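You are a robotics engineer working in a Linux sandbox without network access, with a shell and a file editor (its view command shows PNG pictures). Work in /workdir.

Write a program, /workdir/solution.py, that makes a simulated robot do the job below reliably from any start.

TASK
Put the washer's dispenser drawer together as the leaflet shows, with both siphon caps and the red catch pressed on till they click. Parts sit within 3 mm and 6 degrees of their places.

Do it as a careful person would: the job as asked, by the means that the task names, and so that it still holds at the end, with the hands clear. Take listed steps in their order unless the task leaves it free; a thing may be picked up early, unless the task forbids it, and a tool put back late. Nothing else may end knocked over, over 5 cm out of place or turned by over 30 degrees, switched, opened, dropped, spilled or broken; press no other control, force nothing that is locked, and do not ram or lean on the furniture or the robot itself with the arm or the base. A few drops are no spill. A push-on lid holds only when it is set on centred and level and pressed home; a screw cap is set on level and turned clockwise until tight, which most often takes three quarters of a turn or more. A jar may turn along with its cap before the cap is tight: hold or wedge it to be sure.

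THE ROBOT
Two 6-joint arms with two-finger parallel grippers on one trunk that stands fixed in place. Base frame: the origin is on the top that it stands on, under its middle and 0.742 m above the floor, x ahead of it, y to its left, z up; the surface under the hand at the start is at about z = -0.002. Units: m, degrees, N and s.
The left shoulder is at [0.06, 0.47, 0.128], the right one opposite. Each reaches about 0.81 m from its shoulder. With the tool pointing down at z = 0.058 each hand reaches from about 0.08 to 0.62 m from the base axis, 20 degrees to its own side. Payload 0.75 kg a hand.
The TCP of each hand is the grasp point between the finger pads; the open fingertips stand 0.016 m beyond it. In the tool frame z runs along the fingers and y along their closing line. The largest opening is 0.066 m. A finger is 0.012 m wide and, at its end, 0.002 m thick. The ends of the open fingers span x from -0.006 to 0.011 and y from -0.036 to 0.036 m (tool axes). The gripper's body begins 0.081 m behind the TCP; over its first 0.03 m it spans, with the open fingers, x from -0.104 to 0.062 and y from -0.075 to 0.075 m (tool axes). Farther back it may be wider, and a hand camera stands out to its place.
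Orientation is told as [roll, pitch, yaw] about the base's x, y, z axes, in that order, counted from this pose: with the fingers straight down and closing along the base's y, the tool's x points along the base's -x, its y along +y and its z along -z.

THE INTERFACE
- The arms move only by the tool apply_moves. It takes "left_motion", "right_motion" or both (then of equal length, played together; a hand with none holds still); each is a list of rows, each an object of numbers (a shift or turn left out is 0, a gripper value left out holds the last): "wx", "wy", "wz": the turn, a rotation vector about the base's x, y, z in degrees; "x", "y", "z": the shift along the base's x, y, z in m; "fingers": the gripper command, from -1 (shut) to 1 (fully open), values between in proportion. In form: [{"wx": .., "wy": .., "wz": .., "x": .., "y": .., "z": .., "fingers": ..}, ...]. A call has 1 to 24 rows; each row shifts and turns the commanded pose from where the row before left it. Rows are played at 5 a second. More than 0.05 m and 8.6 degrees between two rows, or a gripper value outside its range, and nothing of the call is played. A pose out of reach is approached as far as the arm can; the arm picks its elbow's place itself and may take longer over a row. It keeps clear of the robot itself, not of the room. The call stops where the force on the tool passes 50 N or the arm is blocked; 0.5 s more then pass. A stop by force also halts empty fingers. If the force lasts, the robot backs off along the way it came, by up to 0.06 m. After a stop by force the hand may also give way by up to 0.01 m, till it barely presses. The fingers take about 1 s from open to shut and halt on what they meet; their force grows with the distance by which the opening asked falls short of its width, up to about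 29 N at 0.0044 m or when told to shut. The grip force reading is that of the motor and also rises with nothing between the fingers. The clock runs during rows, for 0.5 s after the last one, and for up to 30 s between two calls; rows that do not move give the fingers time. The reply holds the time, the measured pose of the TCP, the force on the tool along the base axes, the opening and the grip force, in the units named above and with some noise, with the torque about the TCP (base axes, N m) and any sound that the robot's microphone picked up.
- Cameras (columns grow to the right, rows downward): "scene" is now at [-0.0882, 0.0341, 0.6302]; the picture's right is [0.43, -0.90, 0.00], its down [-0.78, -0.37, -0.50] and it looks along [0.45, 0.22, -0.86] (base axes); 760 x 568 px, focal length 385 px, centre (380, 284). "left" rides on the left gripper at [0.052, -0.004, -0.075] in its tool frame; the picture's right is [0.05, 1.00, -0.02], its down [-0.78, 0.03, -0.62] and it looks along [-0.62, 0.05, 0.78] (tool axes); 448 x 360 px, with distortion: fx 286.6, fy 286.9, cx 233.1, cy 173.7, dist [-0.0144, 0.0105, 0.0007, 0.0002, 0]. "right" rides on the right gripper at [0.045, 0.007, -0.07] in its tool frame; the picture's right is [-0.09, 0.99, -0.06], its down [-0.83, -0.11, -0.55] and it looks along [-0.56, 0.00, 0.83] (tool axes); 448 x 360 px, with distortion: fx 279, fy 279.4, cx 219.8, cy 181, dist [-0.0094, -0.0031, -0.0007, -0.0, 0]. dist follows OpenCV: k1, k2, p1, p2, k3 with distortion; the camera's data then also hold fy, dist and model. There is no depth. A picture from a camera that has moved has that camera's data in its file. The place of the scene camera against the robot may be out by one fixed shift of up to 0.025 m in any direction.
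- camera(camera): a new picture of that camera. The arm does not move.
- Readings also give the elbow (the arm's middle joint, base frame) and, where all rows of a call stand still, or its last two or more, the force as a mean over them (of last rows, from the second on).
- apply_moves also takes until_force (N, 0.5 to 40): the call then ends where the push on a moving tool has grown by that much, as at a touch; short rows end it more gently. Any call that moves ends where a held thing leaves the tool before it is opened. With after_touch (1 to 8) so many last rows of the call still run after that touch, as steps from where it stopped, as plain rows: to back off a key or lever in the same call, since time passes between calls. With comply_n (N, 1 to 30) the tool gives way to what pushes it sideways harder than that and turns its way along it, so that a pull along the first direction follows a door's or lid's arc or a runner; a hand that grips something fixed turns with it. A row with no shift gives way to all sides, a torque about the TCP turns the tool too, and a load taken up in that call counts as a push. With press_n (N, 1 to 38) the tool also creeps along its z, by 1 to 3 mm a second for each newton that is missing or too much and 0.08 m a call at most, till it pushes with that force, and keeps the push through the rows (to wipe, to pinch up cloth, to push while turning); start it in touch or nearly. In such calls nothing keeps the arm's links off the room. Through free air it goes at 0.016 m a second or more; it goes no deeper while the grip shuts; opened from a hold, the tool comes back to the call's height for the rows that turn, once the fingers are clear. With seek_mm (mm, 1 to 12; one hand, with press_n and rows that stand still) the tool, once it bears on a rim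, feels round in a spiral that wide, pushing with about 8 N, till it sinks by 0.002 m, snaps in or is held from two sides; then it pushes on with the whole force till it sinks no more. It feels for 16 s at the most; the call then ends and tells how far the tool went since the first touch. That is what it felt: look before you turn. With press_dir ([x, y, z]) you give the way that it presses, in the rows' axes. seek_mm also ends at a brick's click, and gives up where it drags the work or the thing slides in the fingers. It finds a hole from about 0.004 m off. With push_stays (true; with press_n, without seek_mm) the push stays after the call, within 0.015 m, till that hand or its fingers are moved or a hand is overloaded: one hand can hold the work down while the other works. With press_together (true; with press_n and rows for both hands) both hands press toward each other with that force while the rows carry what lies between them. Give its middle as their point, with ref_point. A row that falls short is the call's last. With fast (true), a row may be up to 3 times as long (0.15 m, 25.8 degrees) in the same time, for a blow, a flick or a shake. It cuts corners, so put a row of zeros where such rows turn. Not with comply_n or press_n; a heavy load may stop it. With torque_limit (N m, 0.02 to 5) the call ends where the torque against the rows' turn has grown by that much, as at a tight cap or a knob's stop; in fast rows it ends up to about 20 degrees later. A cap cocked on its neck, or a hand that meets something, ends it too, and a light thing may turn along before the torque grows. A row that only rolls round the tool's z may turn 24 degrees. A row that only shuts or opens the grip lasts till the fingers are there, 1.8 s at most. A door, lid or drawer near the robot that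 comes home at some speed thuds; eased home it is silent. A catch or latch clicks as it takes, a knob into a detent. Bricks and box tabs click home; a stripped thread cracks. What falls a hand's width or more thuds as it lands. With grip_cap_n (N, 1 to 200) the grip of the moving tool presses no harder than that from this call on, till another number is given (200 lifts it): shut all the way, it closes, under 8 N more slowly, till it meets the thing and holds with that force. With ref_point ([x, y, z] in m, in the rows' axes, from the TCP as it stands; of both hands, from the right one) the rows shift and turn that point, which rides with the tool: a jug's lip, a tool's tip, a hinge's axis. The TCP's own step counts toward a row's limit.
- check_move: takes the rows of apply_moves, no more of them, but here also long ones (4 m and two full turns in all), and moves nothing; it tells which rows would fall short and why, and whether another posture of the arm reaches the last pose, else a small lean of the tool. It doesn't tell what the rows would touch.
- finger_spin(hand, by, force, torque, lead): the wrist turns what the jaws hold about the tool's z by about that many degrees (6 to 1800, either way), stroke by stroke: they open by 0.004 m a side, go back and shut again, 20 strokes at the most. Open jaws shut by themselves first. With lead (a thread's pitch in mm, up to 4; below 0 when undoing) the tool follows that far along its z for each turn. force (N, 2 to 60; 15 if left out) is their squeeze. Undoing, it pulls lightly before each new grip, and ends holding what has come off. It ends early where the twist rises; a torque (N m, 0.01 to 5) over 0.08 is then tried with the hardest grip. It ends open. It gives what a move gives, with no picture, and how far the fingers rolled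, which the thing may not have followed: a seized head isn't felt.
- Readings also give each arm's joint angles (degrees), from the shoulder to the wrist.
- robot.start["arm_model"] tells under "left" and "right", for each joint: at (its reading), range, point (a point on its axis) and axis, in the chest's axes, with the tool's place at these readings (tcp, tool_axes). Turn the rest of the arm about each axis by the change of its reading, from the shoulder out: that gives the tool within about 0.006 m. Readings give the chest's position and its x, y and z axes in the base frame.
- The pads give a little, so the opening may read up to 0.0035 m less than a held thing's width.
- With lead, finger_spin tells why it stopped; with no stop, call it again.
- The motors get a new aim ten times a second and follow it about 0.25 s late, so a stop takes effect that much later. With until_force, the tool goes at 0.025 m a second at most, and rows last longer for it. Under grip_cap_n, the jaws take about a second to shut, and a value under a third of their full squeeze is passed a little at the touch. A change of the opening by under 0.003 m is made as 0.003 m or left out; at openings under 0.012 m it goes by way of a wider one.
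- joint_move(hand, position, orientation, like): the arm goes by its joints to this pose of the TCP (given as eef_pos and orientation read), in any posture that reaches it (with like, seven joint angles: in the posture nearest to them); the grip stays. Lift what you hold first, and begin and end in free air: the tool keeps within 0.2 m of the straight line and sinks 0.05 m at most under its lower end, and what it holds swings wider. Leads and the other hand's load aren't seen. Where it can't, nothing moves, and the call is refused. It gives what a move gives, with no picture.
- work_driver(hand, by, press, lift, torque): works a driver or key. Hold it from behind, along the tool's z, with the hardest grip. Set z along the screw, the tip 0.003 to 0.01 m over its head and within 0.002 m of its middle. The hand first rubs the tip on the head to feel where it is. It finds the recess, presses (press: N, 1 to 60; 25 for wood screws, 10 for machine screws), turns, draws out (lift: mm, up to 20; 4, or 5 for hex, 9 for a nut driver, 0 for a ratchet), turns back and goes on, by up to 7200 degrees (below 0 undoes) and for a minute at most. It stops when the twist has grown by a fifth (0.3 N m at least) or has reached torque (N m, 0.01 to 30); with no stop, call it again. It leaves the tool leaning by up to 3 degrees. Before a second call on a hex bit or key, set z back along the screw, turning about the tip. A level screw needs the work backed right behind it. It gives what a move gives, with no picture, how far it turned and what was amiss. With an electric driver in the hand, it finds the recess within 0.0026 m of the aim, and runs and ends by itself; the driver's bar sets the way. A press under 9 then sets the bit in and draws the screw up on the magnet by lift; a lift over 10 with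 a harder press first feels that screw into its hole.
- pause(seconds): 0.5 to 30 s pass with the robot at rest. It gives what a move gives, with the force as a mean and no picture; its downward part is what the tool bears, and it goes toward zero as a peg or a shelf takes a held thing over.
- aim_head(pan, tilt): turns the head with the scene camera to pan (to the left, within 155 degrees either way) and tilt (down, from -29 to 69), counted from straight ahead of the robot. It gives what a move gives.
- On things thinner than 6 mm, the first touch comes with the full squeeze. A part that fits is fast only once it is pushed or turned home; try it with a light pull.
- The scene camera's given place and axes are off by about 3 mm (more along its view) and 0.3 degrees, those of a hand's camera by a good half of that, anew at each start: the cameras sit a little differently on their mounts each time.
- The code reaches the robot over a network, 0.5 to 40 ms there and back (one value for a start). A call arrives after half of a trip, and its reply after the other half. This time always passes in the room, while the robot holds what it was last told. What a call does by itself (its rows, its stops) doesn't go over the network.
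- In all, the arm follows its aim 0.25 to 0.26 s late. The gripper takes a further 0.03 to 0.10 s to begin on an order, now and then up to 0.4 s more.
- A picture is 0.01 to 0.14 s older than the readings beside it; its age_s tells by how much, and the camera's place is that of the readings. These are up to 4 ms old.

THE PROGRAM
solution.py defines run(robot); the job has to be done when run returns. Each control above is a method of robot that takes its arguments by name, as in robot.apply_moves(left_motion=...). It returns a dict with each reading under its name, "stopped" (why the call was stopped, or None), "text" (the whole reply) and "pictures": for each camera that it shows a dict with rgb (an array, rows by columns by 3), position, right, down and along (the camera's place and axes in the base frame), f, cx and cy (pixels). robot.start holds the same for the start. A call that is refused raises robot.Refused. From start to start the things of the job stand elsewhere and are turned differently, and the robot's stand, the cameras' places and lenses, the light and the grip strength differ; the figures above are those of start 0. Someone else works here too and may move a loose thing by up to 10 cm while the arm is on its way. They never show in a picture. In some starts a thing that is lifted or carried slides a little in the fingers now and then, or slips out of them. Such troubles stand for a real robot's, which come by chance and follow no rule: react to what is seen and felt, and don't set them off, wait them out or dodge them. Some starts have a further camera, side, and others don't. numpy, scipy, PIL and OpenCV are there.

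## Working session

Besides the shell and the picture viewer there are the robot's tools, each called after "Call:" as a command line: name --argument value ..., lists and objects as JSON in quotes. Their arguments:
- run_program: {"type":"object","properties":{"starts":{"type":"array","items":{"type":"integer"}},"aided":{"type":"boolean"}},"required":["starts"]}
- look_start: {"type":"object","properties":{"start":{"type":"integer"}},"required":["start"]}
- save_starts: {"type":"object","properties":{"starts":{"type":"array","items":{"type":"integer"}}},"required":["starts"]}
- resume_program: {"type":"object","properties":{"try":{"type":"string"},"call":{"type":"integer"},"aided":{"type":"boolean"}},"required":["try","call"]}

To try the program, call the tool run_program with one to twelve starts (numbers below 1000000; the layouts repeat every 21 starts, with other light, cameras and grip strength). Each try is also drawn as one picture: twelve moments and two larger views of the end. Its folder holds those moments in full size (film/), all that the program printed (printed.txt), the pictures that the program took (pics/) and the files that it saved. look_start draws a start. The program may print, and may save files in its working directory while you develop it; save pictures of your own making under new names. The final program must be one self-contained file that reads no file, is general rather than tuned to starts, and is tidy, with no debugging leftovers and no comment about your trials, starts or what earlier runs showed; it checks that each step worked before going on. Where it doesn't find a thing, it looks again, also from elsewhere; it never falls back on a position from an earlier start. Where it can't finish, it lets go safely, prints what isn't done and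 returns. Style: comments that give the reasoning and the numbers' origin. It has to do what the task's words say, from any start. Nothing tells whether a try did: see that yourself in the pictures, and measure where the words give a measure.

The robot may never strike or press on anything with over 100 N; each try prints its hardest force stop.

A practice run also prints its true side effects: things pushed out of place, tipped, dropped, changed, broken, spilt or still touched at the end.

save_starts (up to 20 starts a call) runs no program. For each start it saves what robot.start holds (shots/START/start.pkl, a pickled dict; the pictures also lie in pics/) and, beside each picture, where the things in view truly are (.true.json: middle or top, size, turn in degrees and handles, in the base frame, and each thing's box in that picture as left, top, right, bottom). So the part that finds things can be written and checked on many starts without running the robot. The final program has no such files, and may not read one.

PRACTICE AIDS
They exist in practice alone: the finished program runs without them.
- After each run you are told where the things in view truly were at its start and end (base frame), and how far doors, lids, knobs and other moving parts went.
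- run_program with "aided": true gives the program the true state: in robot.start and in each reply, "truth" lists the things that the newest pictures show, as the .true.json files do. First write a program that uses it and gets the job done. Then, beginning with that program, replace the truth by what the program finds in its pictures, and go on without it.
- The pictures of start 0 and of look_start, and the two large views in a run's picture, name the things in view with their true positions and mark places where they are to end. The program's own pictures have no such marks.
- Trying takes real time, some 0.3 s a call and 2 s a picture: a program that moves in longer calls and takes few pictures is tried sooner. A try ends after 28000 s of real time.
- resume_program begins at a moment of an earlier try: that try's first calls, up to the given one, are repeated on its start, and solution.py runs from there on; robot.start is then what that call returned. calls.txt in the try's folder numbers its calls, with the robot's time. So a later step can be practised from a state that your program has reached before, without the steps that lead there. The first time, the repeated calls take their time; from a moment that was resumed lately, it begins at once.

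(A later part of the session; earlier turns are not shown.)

```bash
cd /workdir && wc -l src/*.py && cat src/a_geom.py src/b_shape.py src/c_models.py
```

```text
  171 src/a_geom.py
  121 src/b_shape.py
  101 src/c_models.py
  202 src/d_picture.py
  145 src/e_arm.py
  112 src/f_view.py
  300 src/g_world.py
  120 src/h_space.py
  143 src/i_plan.py
 1415 total
import functools
import itertools
import math

import cv2
import numpy as np
from scipy import ndimage
from scipy.spatial import ConvexHull
from scipy.spatial.transform import Rotation

MM = 0.001
DEG = math.pi / 180
UP = np.array([0.0, 0.0, 1.0])


# ----------------------------------------------------------------------------------------
# Poses (4 x 4 matrices, metres and radians)
# ----------------------------------------------------------------------------------------

def unit(v):
    v = np.asarray(v, float)
    return v / (np.linalg.norm(v, axis=-1, keepdims=True) + 1e-12)


def turn(vector):
    """Rotation matrix of a rotation vector."""
    return cv2.Rodrigues(np.asarray(vector, float))[0]


def turn_vector(matrix):
    return Rotation.from_matrix(matrix).as_rotvec()


def turn_x(a):
    c, s = math.cos(a), math.sin(a)
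    return np.array([[1, 0, 0], [0, c, -s], [0, s, c]])


def turn_y(a):
    c, s = math.cos(a), math.sin(a)
    return np.array([[c, 0, s], [0, 1, 0], [-s, 0, c]])


def turn_z(a):
    c, s = math.cos(a), math.sin(a)
    return np.array([[c, -s, 0], [s, c, 0], [0, 0, 1]])


def pose(rotation=None, place=(0, 0, 0)):
    T = np.eye(4)
    if rotation is not None:
        T[:3, :3] = rotation
    T[:3, 3] = place
    return T


def inverse(T):
    return pose(T[:3, :3].T, -T[:3, :3].T @ T[:3, 3])


def apply(T, points):
    return np.asarray(points, float) @ T[:3, :3].T + T[:3, 3]


def shifted(T, by):
    return pose(T[:3, :3], T[:3, 3] + by)


def nudged(T, step):
    """T shifted by step[:3] and turned about its own origin by step[3:], in the outer axes."""
    return pose(turn(step[3:]) @ T[:3, :3], T[:3, 3] + step[:3])


def difference(A, B):
    """The step that nudges B onto A."""
    return np.r_[A[:3, 3] - B[:3, 3], turn_vector(A[:3, :3] @ B[:3, :3].T)]


def heading(v):
    return math.atan2(v[1], v[0])


def wrapped(angle, period=2 * math.pi):
    return (angle + period / 2) % period - period / 2


def cross_matrix(v):
    return np.array([[0, -v[2], v[1]], [v[2], 0, -v[0]], [-v[1], v[0], 0]])


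FINGERS_DOWN = np.diag([-1.0, 1.0, -1.0])  # the tool's axes at orientation [0, 0, 0]


def read_pose(reply, hand):
    angles = Rotation.from_euler("xyz", reply[hand + "_orientation"], degrees=True)
    return pose(angles.as_matrix() @ FINGERS_DOWN, reply[hand + "_eef_pos"])


def orientation_of(T):
    return Rotation.from_matrix(T[:3, :3] @ FINGERS_DOWN).as_euler("xyz", degrees=True)


# ----------------------------------------------------------------------------------------
# The arm's geometry
# ----------------------------------------------------------------------------------------

class Chain:
    """Waist, shoulder, elbow and a spherical wrist, with the lengths of arm_model.

    Joint vectors hold the six real joints in radians, with the left arm's mirrored signs
    undone so that one set of formulas serves both arms.
    """

    UPPER = np.array([0.05955, 0.0, 0.3])  # shoulder to elbow with the shoulder at zero
    FORE = 0.3                             # elbow to wrist
    HAND = 0.1998                          # wrist to TCP
    REAL = [0, 1, 3, 4, 5, 6]              # the third of the seven readings is a dummy

    def __init__(self, start, hand):
        model = start["arm_model"][hand]
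        side = -1.0 if hand == "left" else 1.0
        self.signs = np.array([side, 1, 1, side, 1, side])
        self.shoulder = np.array(model["point"][1]) + [0, 0, start["chest position"][2]]
        self.low, self.high = np.array(model["range"])[self.REAL].T * DEG

    def from_reading(self, angles):
        return np.array(angles)[self.REAL] * self.signs * DEG

    def to_reading(self, q):
        return np.insert(q * self.signs / DEG, 2, 0.0)

    def frames(self, q):
        """The tool's pose, and a point on and the direction of each joint's axis."""
        waist = turn_z(q[0])
        fore = waist @ turn_y(q[1] + q[2])
        rolled = fore @ turn_z(q[3])
        tool = rolled @ turn_y(q[4]) @ turn_z(q[5])
        elbow = self.shoulder + waist @ turn_y(q[1]) @ self.UPPER
        wrist = elbow + fore[:, 2] * self.FORE
        points = np.array([self.shoulder, self.shoulder, elbow, wrist, wrist, wrist])
        axes = np.array([UP, waist[:, 1], waist[:, 1], fore[:, 2], rolled[:, 1], tool[:, 2]])
        return pose(tool, wrist + tool[:, 2] * self.HAND), points, axes

    def tool(self, q):
        return self.frames(q)[0]

    def jacobian(self, q):
        T, points, axes = self.frames(q)
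        return np.vstack([np.cross(axes, T[:3, 3] - points).T, axes.T])

    def joints(self, T, near=None):
        """The elbow-up joints for a tool pose, or None where the arm is too short."""
        v = T[:3, 3] - T[:3, 2] * self.HAND - self.shoulder
        out, span = math.hypot(v[0], v[1]), np.linalg.norm(v)
        upper = np.linalg.norm(self.UPPER)
        crook = math.atan2(self.UPPER[0], self.UPPER[2])
        cos_bend = (span ** 2 - upper ** 2 - self.FORE ** 2) / (2 * upper * self.FORE)
        if abs(cos_bend) > 1:
            return None
        bend = math.acos(cos_bend)
        lean = math.atan2(out, v[2]) - math.atan2(self.FORE * math.sin(bend),
                                                  upper + self.FORE * cos_bend)
        waist = heading(v)
        W = (turn_z(waist) @ turn_y(lean + bend)).T @ T[:3, :3]
        q = np.array([waist, lean - crook, bend + crook, math.atan2(W[1, 2], W[0, 2]),
                      math.acos(np.clip(W[2, 2], -1, 1)), math.atan2(W[2, 1], -W[2, 0])])
        return q if near is None else near + wrapped(q - near)

    def room(self, q):
        """How far the joints are from their nearest limit."""
        return min((q - self.low).min(), (self.high - q).min())


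# ----------------------------------------------------------------------------------------
# Shapes: unions of convex solids with convex hollows, and the edges that a camera sees
# ----------------------------------------------------------------------------------------

def block(x, y, z, radius=0.0, axis=2, bevel=(0.0, 0.0)):
    """Corners of a box given by three ranges (one number is a range about zero).

    The edges along `axis` are rounded with `radius`; its two ends may be bevelled.
    """
    spans = [(-r, r) if np.isscalar(r) else r for r in (x, y, z)]
    (u0, u1), (v0, v1), (w0, w1) = (spans[(axis + i) % 3] for i in (1, 2, 3))
    levels = [(w0, bevel[0])] + [(w0 + bevel[0], 0)] * bool(bevel[0])
    levels += [(w1 - bevel[1], 0)] * bool(bevel[1]) + [(w1, bevel[1])]
    arc = np.linspace(0, math.pi / 2, 7 if radius > 6 else 5)
    corners = []
    for w, inset in levels:
        for k, (u, v) in enumerate([(u1, v1), (u0, v1), (u0, v0), (u1, v0)]):
            out = np.array([(1, -1, -1, 1)[k], (1, 1, -1, -1)[k]])
            if radius:
                a = arc + k * math.pi / 2
                ring = (u, v) - out * radius + (radius - inset) * np.c_[np.cos(a), np.sin(a)]
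            else:
                ring = [(u, v) - out * inset]
            corners += [np.roll([p[0], p[1], w], axis + 1) for p in ring]
    return np.array(corners)


def rod(radius, z, bevel=(0.0, 0.0)):
    return block(radius, radius, z, radius, 2, bevel)


def hull_of(corners):
    """Face planes of a convex solid, and its edges as (corner, corner, normal, normal)."""
    hull = ConvexHull(corners)
    edges = []
    for i, triangle in enumerate(hull.simplices):
        for k, j in enumerate(hull.neighbors[i]):
            n, m = hull.equations[i, :3], hull.equations[j, :3]
            if i < j and n @ m < 0.9999:
                edges.append((triangle[k - 1], triangle[k - 2], n, m))
    first = np.unique(hull.equations.round(5) + 0.0, axis=0, return_index=True)[1]
    return hull.equations[first], edges


def ray_span(planes, origins, ways):
    """Where rays enter and leave a convex solid (enter > leave for a miss)."""
    height = origins @ planes[:, :3].T + planes[:, 3]
    slope = ways @ planes[:, :3].T
    slope = np.where(np.abs(slope) < 1e-9, 1e-9, slope)
    t = -height / slope
    return np.where(slope < 0, t, -np.inf).max(1), np.where(slope > 0, t, np.inf).min(1)


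class Shape:
    """A part at its nominal size. `solids` are (corners, hollow, hollow, ...) in mm."""

    def __init__(self, solids, spacing):
        self.parts = [[part * MM for part in solid] for solid in solids]
        self.solids, edges, corners = [], [], []
        for solid in solids:
            planes = []
            for n, part in enumerate(solid):
                faces, rims = hull_of(part * MM)
                base = sum(map(len, corners))
                corners.append(part * MM)
                if n:
                    # A hollow opens where it shares a face with its solid; only the
                    # edges round that mouth are convex and show well.
                    shared = np.abs(faces[:, None] - planes[0]).max(2).min(1) < 1e-5
                    mouths, faces = faces[shared, :3], faces[~shared]
                    rims = [(a, b, u, -v) for a, b, p, q in rims for u, v in ((p, q), (q, p))
                            if (mouths @ u > 0.9999).any()]
                planes.append(faces)
                edges += [(a + base, b + base, u, v) for a, b, u, v in rims]
            self.solids.append(planes)
        self.corners = np.vstack(corners)
        self.low, self.high = self.corners.min(0), self.corners.max(0)
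        self.middle = (self.low + self.high) / 2
        self._sample(edges, spacing * MM)

    def _sample(self, edges, spacing):
        rows = []
        for a, b, u, v in edges:
            length = np.linalg.norm(self.corners[b] - self.corners[a])
            n = max(1, round(length / spacing))
            rows += [(a, b, (i + 0.5) / n, length / n, *u, *v) for i in range(n)]
        rows = np.array(rows)
        a, b = self.corners[rows[:, 0].astype(int)], self.corners[rows[:, 1].astype(int)]
        points, u, v = a + (b - a) * rows[:, 2:3], rows[:, 4:7], rows[:, 7:10]
        # An edge is real only if both of its faces border on air, not on another solid.
        back = 0.1 * MM * unit(u - v * np.sum(u * v, 1, keepdims=True))
        across = 0.1 * MM * unit(v - u * np.sum(u * v, 1, keepdims=True))
        real = ~self.holds(points + 0.2 * MM * u - across) & ~self.holds(points + 0.2 * MM * v - back)
        self.rows = rows[real]
        self.points, self.along, self.length = points[real], unit(b - a)[real], rows[real, 3]
        self.normals = np.stack([u[real], v[real]], 1)
        self.sharp = np.sum(u * v, 1)[real] < 0.6

    def holds(self, points):
        result = np.zeros(len(points), bool)
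        for planes in self.solids:
            within = [(points @ p[:, :3].T + p[:, 3]).max(1) < 0 for p in planes]
            result |= within[0] & ~np.any(within[1:], axis=0)
        return result

    def blocks(self, origins, ways, lengths):
        """Which rays run through more than a graze of material."""
        result = np.zeros(len(origins), bool)
        for planes in self.solids:
            enter, leave = ray_span(planes[0], origins, ways)
            enter, leave = np.maximum(enter, 0), np.minimum(leave, lengths)
            hit = np.flatnonzero(leave - enter > 0.2 * MM)
            enter, leave = enter[hit], leave[hit]
            depth = leave - enter
            for hollow in planes[1:] if len(hit) else ():
                a, b = ray_span(hollow, origins[hit], ways[hit])
                depth -= np.maximum(np.minimum(b, leave) - np.maximum(a, enter), 0)
            result[hit[depth > 0.2 * MM]] = True
        return result


# ----------------------------------------------------------------------------------------
# The parts. Measures are millimetres at nominal size, read off the parts' edges in close
# pictures. Each frame has its origin in the middle of the part's foot and z up when fitted.
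# ----------------------------------------------------------------------------------------

# Weights on red, green and blue that make a part of that colour brighter than its ground.
PAINTS = {
    "white": [(0.55, -0.1, 0.55)],
    "orange": [(1.0, -0.45, -0.35), (0.7, 0.0, -0.9)],
    "blue": [(-0.55, -0.25, 1.0), (-0.9, 0.0, 0.6)],
    "wood": [(1.0, -0.45, -0.35)],
    "grey": [(0.8, -1.6, 0.8), (-0.3, -0.3, -0.3), (-0.7, 0.0, 0.7)],
    "black": [(-0.2, -0.7, -0.2)],
}


class Model:
    """`lit` is how much the edges of top faces count; `fold` is the symmetry about z."""

    def __init__(self, solids, spacing, colour, lit, fold=1, rests=(np.eye(3),), two_ended=False):
        self.shape = Shape(solids, spacing)
        self.colour, self.paints, self.lit = colour, np.float32(PAINTS[colour]), lit
        self.twins = [pose(turn_z(2 * math.pi * k / fold)) for k in range(fold)]
        self.rests, self.two_ended = list(rests), two_ended or fold == 1

    def alike(self, A, B, shift, angle):
        """Whether two poses of the part differ by less than that, symmetry aside."""
        apart = np.linalg.norm(apply(A, self.shape.middle) - apply(B, self.shape.middle))
        turned = A[:3, :3].T @ B[:3, :3]
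        if len(self.twins) > 4:
            return apart < shift and turned[2, 2] > math.cos(angle)
        return apart < shift and max(np.trace(turned @ twin[:3, :3]) for twin in self.twins) > 1 + 2 * math.cos(angle)

    def resting(self, rotation, place, floor, scale):
        """The pose with this rotation that has its middle over `place` and touches the floor."""
        low = (self.shape.corners @ rotation[2]).min() * scale
        middle = rotation @ self.shape.middle * scale
        return pose(rotation, [place[0] - middle[0], place[1] - middle[1], floor - low])


def drawer_model():
    bays = [((-60.8, 3.9), (-83.5, 90.3)), ((7.1, 60.8), (-83.5, 0.3)),
            ((7.1, 60.8), (3.6, 57.2)), ((7.1, 60.8), (60.5, 90.3))]
    tray = [block(64, (-86.5, 93.5), (0, 36), bevel=(1.3, 0))]
    tray += [block(x, y, (3, 36)) for x, y in bays]
    front = block(64, (-86.5, -83.5), (36, 56))
    plate = block(37.8, (-93.5, -90.5), (8, 50), 4, 1)
    neck = block(30, (-90.5, -86.5), (8, 46))
    post = block((20.9, 47.1), (67.5, 83.5), (3, 30), 7.8)
    tongue = block((25.3, 42.7), (71.6, 79.4), (30, 41), 3.7, 2, (0, 1))
    ribs = [block(x, y, (3, 36)) for x in ((-60.8, -57), (0, 3.9))
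            for y in ((17.7, 20.9), (26.1, 29.3))]
    return Model([tray] + [[part] for part in [front, plate, neck, post, tongue] + ribs],
                 5, "white", 0.7)


def insert_model(half_length, colour, fold):
    cup = [block(26.2, half_length, (0, 46), 6, 2, (2.5, 0)), block(23, half_length - 3.2, (3, 46), 3)]
    return Model([cup, [rod(4.9, (3, 36), (0, 1.8))]], 4, colour, 0.6, fold,
                 [np.eye(3), turn_x(90 * DEG), turn_y(90 * DEG), turn_x(180 * DEG)])


def cap_model(colour):
    # Lying, a cap leans by 4 degrees, because its head is thicker than its tube.
    return Model([[rod(9, (0, 42)), rod(6, (0, 30))], [rod(12, (42, 54), (0, 1.5))]],
                 3, colour, 0.15, 24, [turn_y(86 * DEG), np.eye(3), turn_x(180 * DEG)], True)


DRAWER = drawer_model()
SOFTENER_INSERT, BLEACH_INSERT = insert_model(41.2, "blue", 2), insert_model(26.2, "orange", 4)
SOFTENER_CAP, BLEACH_CAP = cap_model("blue"), cap_model("orange")
CATCH = Model([[block(14, 9.1, (0, 22), 9, 2, (0, 1.7)), block(9.1, 4.3, (0, 12), 4.2)]],
              2, "orange", 0.15, 2, [turn_x(90 * DEG), np.eye(3), turn_x(180 * DEG)], True)
GATE = Model([[block(32, 1.6, (0, 32))], [block(14, 4, (27, 52), 1.5, 2, (0, 1))]],
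             3, "grey", 0.3, 2, [turn_x(87 * DEG)])
BLOCK = Model([[block(45, 25, (0, 5))], [block(45, (2.5, 14), (5, 19.5))],
               [block(45, (-14, -2.5), (5, 19.5))]], 4, "wood", 0.3, 2)
FASCIA = Model([[block(75, (-8.3, 5.6), (0, 68), 3, 2, (0, 2.5))],
                [block(38.5, (-13.2, -8.3), (11.5, 16.5), 2.4, 0)],
                [block((30.7, 44), (5.6, 12.8), (0, 45))], [block((-44, -30.7), (5.6, 12.8), (0, 45))],
                [block(44, (5.6, 12.8), (45, 51))]],
               5, "white", 0.4, 1, [np.eye(3), turn_x(-90 * DEG), turn_x(95 * DEG)])

# A finger in the tool's frame with the jaws shut: a wedge that thins towards its tip.
FINGER_END = np.array([(x, y, 16.5) for x in (-0.5, 9.5) for y in (0, 1.6)] + [
    (-19.4, 5.2, -35.5), (19.5, 5.2, -35.5), (-14, 18.7, -21.5), (16.9, 18.7, -21.5)]) * MM
FINGER_ROOT = np.vstack([block((-14, 17), (4, 19), (-62, -21.5)),
                         block((-19, 20), (5, 45), (-62, -50))]) * MM
PAD = np.array([4.5, 0, 12]) * MM  # the middle of what the fingertips pinch


def finger_solids(width, parts=(FINGER_END, FINGER_ROOT)):
    return [(part + [0, width / 2, 0]) * [1, side, 1] for side in (1, -1) for part in parts]


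def fingertip_model(width):
    model = Model([[part / MM] for part in finger_solids(width, [FINGER_END])], 2, "black", 0.1)
    model.shape.length *= np.where(model.shape.points[:, 2] > -8 * MM, 1, 0.05)
    return model
```

```bash
cd /workdir && cat src/d_picture.py src/e_arm.py
```

```text
# ----------------------------------------------------------------------------------------
# Pictures, and fitting a model's edges to them
# ----------------------------------------------------------------------------------------

def pixels_at(image, uv):
    """Bilinear look-up; uv has the shape (rows, columns, 2)."""
    return cv2.remap(image, uv.astype(np.float32), None, cv2.INTER_LINEAR,
                     borderMode=cv2.BORDER_CONSTANT)


class Picture:
    def __init__(self, data):
        self.rgb = data["rgb"]
        self.size = np.array(self.rgb.shape[1::-1])
        self.focal = np.array([data["f"], data.get("fy", data["f"])])
        self.centre = np.array([data["cx"], data["cy"]])
        self.lens = np.array(data.get("dist", np.zeros(5)), float)
        axes = np.c_[data["right"], data["down"], data["along"]]
        self.told = pose(Rotation.from_matrix(axes).as_matrix(), data["position"])
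        self.hidden = np.zeros(self.rgb.shape[:2], np.uint8)
        self._slopes = {}

    def project(self, points):
        """Pixels of points given in the camera's frame (OpenCV's lens model)."""
        xy = np.clip(points[..., :2] / np.maximum(points[..., 2:], 2 * MM), -30, 30)
        x, y = xy[..., 0], xy[..., 1]
        r2 = np.minimum(x * x + y * y, 1.6)
        k1, k2, p1, p2, k3 = self.lens
        radial = 1 + r2 * (k1 + r2 * (k2 + r2 * k3))
        bent = np.stack([x * radial + 2 * p1 * x * y + p2 * (r2 + 2 * x * x),
                         y * radial + 2 * p2 * x * y + p1 * (r2 + 2 * y * y)], -1)
        return bent * self.focal + self.centre

    def rays(self, uv):
        uv = np.asarray(uv, float)
        points = np.concatenate([(uv - self.centre) / self.focal, np.ones(uv.shape[:-1] + (1,))], -1)
        for _ in range(3):
            points[..., :2] += (uv - self.project(points)) / self.focal
        return unit(points)

    def hide(self, corners, margin):
        """Mark what a convex solid (corners in the camera's frame) covers."""
        outline = cv2.convexHull(self.project(corners).round().astype(np.int32))
        cv2.fillConvexPoly(self.hidden, outline, 1)
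        cv2.polylines(self.hidden, [outline], True, 1, 2 * margin)

    def shows(self, uv, border=3):
        within = np.all((uv > border) & (uv < self.size - 1 - border), -1)
        at = np.clip(uv, 0, self.size - 1).round().astype(int)
        return within & (self.hidden[at[..., 1], at[..., 0]] == 0)

    def slopes(self, blur):
        """Colour gradients in units of a step's height, relative to the local brightness."""
        if blur not in self._slopes:
            image = self.rgb.astype(np.float32)
            smooth = cv2.GaussianBlur(image, (0, 0), blur)
            level = cv2.blur(cv2.dilate(smooth.max(2), np.ones((9, 9))), (41, 41)) + 40
            gain = (2.5 * math.hypot(blur, 1.2) / 8 / level * (self.hidden == 0))[..., None]
            self._slopes[blur] = [cv2.Sobel(smooth, cv2.CV_32F, dx, 1 - dx) * gain for dx in (1, 0)]
        return self._slopes[blur]


BRIGHTER = np.array([0.33, 0.33, 0.33])


class Outline:
    """The edges of a model that a picture should show, the model being at T in the camera's frame.

    `others` are (model, pose) of things that may stand in front of it. The normals point from
    an edge's marked side (the part, or its lit top face) to the other side.
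    """

    def __init__(self, picture, model, scale, T, others=(), thin=1):
        shape = model.shape
        eye = inverse(T)[:3, 3] / scale
        sight = eye - shape.points
        facing = np.einsum("nkj,nj->nk", shape.normals, unit(sight))
        front = facing > 0
        index = np.flatnonzero((front[:, 0] != front[:, 1]) | (shape.sharp & front[:, 0]))[::thin]
        far = np.linalg.norm(sight[index], axis=1)
        index = index[~shape.blocks(shape.points[index], unit(sight[index]), far)]
        points = apply(T, shape.points[index] * scale)
        seen = picture.shows(picture.project(points)) & (points[:, 2] > 20 * MM)
        for other, U in others:
            local = apply(inverse(U), points[seen]) / scale
            way = inverse(U)[:3, 3] / scale - local
            seen[seen] = ~other.shape.blocks(local, unit(way), np.linalg.norm(way, axis=1))
        self.share = shape.length[index[seen]].sum() / max(shape.length[index].sum(), 1e-9)
        self.index = index = index[seen]
        self.points, points = shape.points[index] * scale, points[seen]
        self.uv = picture.project(points)

        def drawn(way):
            return (picture.project(points + way @ T[:3, :3].T * 1e-5) - self.uv) * 1e5

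        along = drawn(shape.along[index])
        self.length = np.linalg.norm(along, axis=1) * shape.length[index] * scale * thin
        self.normal = unit(along[:, ::-1] * [1, -1])
        u, v = shape.normals[index, 0], shape.normals[index, 1]
        contour = front[index, 0] != front[index, 1]
        beyond = shape.points[index] + unit(u + v) * 0.3 * MM
        self.rim = contour & ~shape.blocks(beyond, -unit(sight[index]), np.full(len(index), 1.0))
        top = (shape.normals[index, :, 2] > 0.9) & (facing[index] > 0.1)
        self.lit = ~self.rim & top.any(1)
        outward = np.where(contour[:, None], u + v, np.where(top[:, :1], v, u))
        self.normal *= np.where(np.sum(drawn(outward) * self.normal, 1) < 0, -1, 1)[:, None]
        # Other creases and steps show only faintly, and either way round.
        self.weight = self.length * np.where(self.rim, 1.0, np.where(self.lit, model.lit, 0.15))
        self.paints, self.picture = model.paints, picture

    def response(self, uv, blur):
        """How well the picture at uv (samples x trials x 2) shows each sample's edge."""
        dx, dy = (pixels_at(slope, uv) for slope in self.picture.slopes(blur))
        normal = self.normal.astype(np.float32)
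        fall = -(dx * normal[:, None, :1] + dy * normal[:, None, 1:])
        result = fall @ BRIGHTER.astype(np.float32)
        faint = ~self.rim & ~self.lit
        result[faint] = np.abs(result[faint])
        result[self.rim] = (fall[self.rim] @ self.paints.T).max(2)
        return np.maximum(result, 0)

    def best_shift(self, reach, blur=2.0):
        """The shift within `reach` pixels that lays the outline best on the picture's edges."""
        steps = np.arange(-(reach // 2.5), reach // 2.5 + 1) * 2.5
        shifts = np.array([(a, b) for a in steps for b in steps if math.hypot(a, b) <= reach])
        strength = self.response(self.uv[:, None] + shifts, blur)
        score = self.weight @ (strength / (strength + 0.15)) / self.weight.sum()
        score *= 1 - 0.15 * np.sum(shifts ** 2, 1) / reach ** 2
        return shifts[score.argmax()], score.max()

    def matches(self, reach, blur):
        """Offset along each normal to the likeliest edge, and that edge's strength."""
        steps = np.arange(-reach - 1, reach + 1.01, 0.5)
        r = self.response(self.uv[:, None] + self.normal[:, None] * steps[:, None], blur)
        before, here, after = r[:, :-4], r[:, 2:-2], r[:, 4:]
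        peak = (here >= r[:, 1:-3]) & (here > r[:, 3:-1])
        merit = peak * here / (here + 0.25) * np.exp(-(steps[2:-2] / reach) ** 2)
        n, k = np.arange(len(r)), merit.argmax(1)
        bend = np.minimum(before[n, k] - 2 * here[n, k] + after[n, k], -1e-6)
        offset = steps[k + 2] + np.clip((before[n, k] - after[n, k]) / (2 * bend), -0.5, 0.5)
        return offset, here[n, k] * peak[n, k]


class Fit:
    """A model's pose in the camera's frame, found by pulling its edges onto the picture's.

    `spread` is the covariance of the guess (shift, turn; camera's axes). Afterwards `support`
    is the part of the outline that lies on edges, `evidence` its length in pixels, and
    `information` and `pull` are the picture's normal equations at `pose`.
    """

    NOISE = 0.35     # pixels, for each STRETCH pixels of edge: neighbours err alike
    STRETCH = 20.0

    def __init__(self, picture, model, scale, guess, spread, others=(), start=None,
                 reaches=(7, 5, 3, 2, 2)):
        self.pose = guess if start is None else start
        self.support = self.evidence = self.share = 0.0
        stiffness = np.linalg.inv(spread)
        for reach in reaches:
            outline = Outline(picture, model, scale, self.pose, others, 2 if reach > 4 else 1)
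            if len(outline.uv) < 8:
                self.support = self.evidence = 0.0
                return
            offset, strength = outline.matches(reach, 1.3 if reach > 4 else 0.7)
            aims = outline.uv + outline.normal * offset[:, None]
            clear = strength ** 2 / (strength ** 2 + 0.06 ** 2)
            for width in (reach, reach / 2, reach / 3, reach / 3):
                points = apply(self.pose, outline.points)
                miss = np.sum((aims - picture.project(points)) * outline.normal, 1)
                side = outline.normal * picture.focal / points[:, 2:]
                move = np.c_[side, -np.sum(side * points[:, :2], 1) / points[:, 2]]
                J = np.c_[move, np.cross(points - self.pose[:3, 3], move)]
                agree = clear / (1 + (miss / (0.6 + width)) ** 2) ** 2
                w = outline.weight * agree / (self.STRETCH * self.NOISE ** 2)
                self.information, pull = J.T @ (J * w[:, None]), J.T @ (w * miss)
                step = np.linalg.solve(self.information + stiffness,
                                       pull + stiffness @ difference(guess, self.pose))
                self.pose, self.pull = nudged(self.pose, step), pull - self.information @ step
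        self.outline, self.aims, self.agree = outline, aims, agree
        self.evidence, self.share = outline.weight @ agree, outline.share
        self.support = self.evidence / outline.weight.sum()
        away = difference(self.pose, guess)
        self.surprise = away @ stiffness @ away


def search_fit(picture, model, scale, guess, spread, others=()):
    """A fit from a guess that may be many pixels off: slide the whole outline first."""
    middle = apply(guess, model.shape.middle * scale)
    lever = np.c_[np.eye(3), -cross_matrix(middle - guess[:3, 3])]
    to_pixels = picture.focal[:, None] / middle[2] * np.c_[np.eye(2), -middle[:2] / middle[2]] @ lever
    scatter = to_pixels @ spread @ to_pixels.T
    reach = min(3 * math.sqrt(np.linalg.eigvalsh(scatter)[1]), 60)
    start = guess
    if reach > 5:
        outline = Outline(picture, model, scale, guess, others, 2)
        if len(outline.uv) >= 8:
            shift = outline.best_shift(reach)[0]
            start = nudged(guess, spread @ to_pixels.T @ np.linalg.solve(scatter + np.eye(2), shift))
    return Fit(picture, model, scale, guess, spread, others, start)


# ----------------------------------------------------------------------------------------
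# Driving a soft arm
# ----------------------------------------------------------------------------------------

class Trouble(Exception):
    """A step didn't go as planned; whoever catches this looks again and decides anew."""


OPEN = 0.066


class Arm:
    """One arm with its gripper and camera.

    `errors` is what the pictures have shown about it: six joint offsets, then shift and turn
    of its base, then shift and turn of its camera. Poses that go in and out are true poses.
    """

    # The motors act as springs (degrees per N m) and stick within a band (degrees) that
    # widens with the load on the shoulder and elbow gears. Measured with slow small steps.
    GIVE = np.array([0.17, 0.165, 0.125, 0.8, 0.5, 1.0]) * DEG
    STICK = np.array([0.17, 0.25, 0.28, 0.18, 0.21, 0.1]) * DEG
    STICK_BY_LOAD = np.array([0, 0.53, 0.53, 0, 0, 0])

    def __init__(self, robot, hand):
        start = robot.start
        self.robot, self.hand = robot, hand
        self.chain = Chain(start, hand)
        self.bracket = inverse(read_pose(start, hand)) @ Picture(start["pictures"][hand]).told
        self.errors = np.zeros(18)
        self.trim = np.zeros((2, 6))
        self.clicks = 0
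        self._read(start)
        self.command = self.chain.tool(self.q + self._lag(self.q, np.zeros(6)))

    def _read(self, reply):
        rough = self.chain.from_reading(reply[self.hand + "_joint angles"])
        fine = self.chain.joints(read_pose(reply, self.hand), rough)
        self.q = rough if fine is None or np.abs(fine - rough).max() > 3 * DEG else fine
        self.force = np.array(reply[self.hand + "_force"])
        self.width = reply[self.hand + "_width"]
        self.clicks += "click" in reply.get("text", "")

    def base(self):
        rotation, shoulder = turn(self.errors[9:12]), self.chain.shoulder
        return pose(rotation, shoulder + self.errors[6:9] - rotation @ shoulder)

    def mount(self):
        return nudged(self.bracket, self.errors[12:])

    def tool(self, q=None):
        return self.base() @ self.chain.tool((self.q if q is None else q) + self.errors[:6])

    def joints_for(self, T):
        q = self.chain.joints(inverse(self.base()) @ T)
        return None if q is None else q - self.errors[:6]

    def strain(self, q):
        """A posture's cost: a straight elbow or wrist and joints near a limit steer badly."""
        if q is None or self.chain.room(q) < 4 * DEG or q[2] < 22 * DEG or q[4] < 12 * DEG:
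            return math.inf
        slack = np.array([self.chain.room(q) / 20, (q[2] - 15 * DEG) / 45, q[4] / 40]) / DEG
        return 6 * np.sum(np.maximum(1 - slack, 0) ** 2)

    def _lag(self, q, way, push=0.0):
        """How far the command has to lead joints that move that way and push down so hard."""
        T, points, axes = self.chain.frames(q)
        # Weights (N) that act at the elbow, the wrist and the TCP stand for the links' masses.
        loads = [(2, points[2], 6.9), (3, points[3], 9.0), (6, T[:3, 3], 2.75 - push)]
        sag = np.zeros(6)
        for joints, point, weight in loads:
            sag[:joints] += weight * np.cross(point - points, axes)[:joints, 2] * self.GIVE[:joints]
        trim = self.trim.mean(0) + way * (self.trim[1] - self.trim[0]) / 2
        return way * (self.STICK + self.STICK_BY_LOAD * np.abs(sag)) - sag + trim

    def _play(self, rows):
        for first in range(0, len(rows), 24):
            try:
                reply = self.robot.apply_moves(**{self.hand + "_motion": rows[first:first + 24]})
            except self.robot.Refused as refusal:
                raise Trouble(str(refusal)) from refusal
            self._read(reply)
            for row in rows[first:first + 24]:
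                step = [row.get(key, 0) for key in ("x", "y", "z", "wx", "wy", "wz")]
                self.command = nudged(self.command, step * np.repeat([1, DEG], 3))
            if "commanded pose is now the measured" in reply["text"]:
                self.command = read_pose(reply, self.hand)
            if reply["stopped"]:
                raise Trouble(reply["stopped"])

    def _rows(self, aims):
        rows, at = [], self.command
        for aim in map(self.chain.tool, aims):
            step = difference(aim, at) / np.repeat([1, DEG], 3)
            n = int(max(np.linalg.norm(step[:3]) / 0.049, np.linalg.norm(step[3:]) / 8.5)) + 1
            rows += [dict(zip(("x", "y", "z", "wx", "wy", "wz"), (step / n).tolist()))] * n
            at = aim
        return rows

    def follow(self, path, free=True):
        """Go through these joint readings. In free air, learn from what is left over."""
        before = self.q
        ways = np.clip(np.diff([before] + list(path), axis=0) / (0.08 * DEG), -1, 1)
        # The first aim only takes up the slack, so that all joints set off together.
        aims = [before + self._lag(before, 0.7 * ways[0])]
        aims += [q + self._lag(q, way) for q, way in zip(path, ways)]
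        self._play(self._rows(aims + aims[-1:]))
        if free:
            short = np.clip(path[-1] - self.q, -0.8 * DEG, 0.8 * DEG)
            stuck = np.abs(self.q - before) < 0.03 * DEG
            short[stuck] += 0.15 * DEG * ways[-1, stuck]
            self.trim += 0.35 * short * [ways[-1] == -1, ways[-1] == 1]

    def line(self, T, step=0.015):
        """Joint readings along the straight way to T."""
        start = self.tool()
        way = difference(T, start)
        n = int(max(np.linalg.norm(way[:3]) / step, np.linalg.norm(way[3:]) / (4 * DEG))) + 1
        path = [self.joints_for(nudged(start, way * k / n)) for k in range(1, n + 1)]
        if any(q is None or self.chain.room(q) < 0 for q in path) \
                or np.abs(np.diff([self.q] + path, axis=0)).max() > 40 * DEG:
            raise Trouble("a pose is out of reach")
        return path

    def move(self, T, step=0.015, free=True):
        self.follow(self.line(T, step), free)

    def settle(self, T, point=(0, 0, 0), within=0.6 * MM, rounds=8):
        """Go to T and correct until that point of the tool is where it should be."""
        for _ in range(rounds):
            self.move(T, 0.01)
            miss = (apply(self.tool(), point) - apply(T, point)) * [1, 1, 0.6]
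            if np.linalg.norm(miss) < within and np.linalg.norm(difference(self.tool(), T)[3:]) < 0.7 * DEG:
                break

    def push(self, T, force):
        """Bear straight down from T with about that force."""
        q = self.joints_for(T)
        way = np.linalg.solve(self.chain.jacobian(q), [0, 0, -2 * MM, 0, 0, 0]) / (0.15 * DEG)
        self._play(self._rows([q + self._lag(q, np.clip(way, -1, 1), force)]))

    def fingers(self, width, rows=2):
        self._play([{"fingers": float(np.clip(2 * width / OPEN - 1, -1, 1))}] * rows)
```

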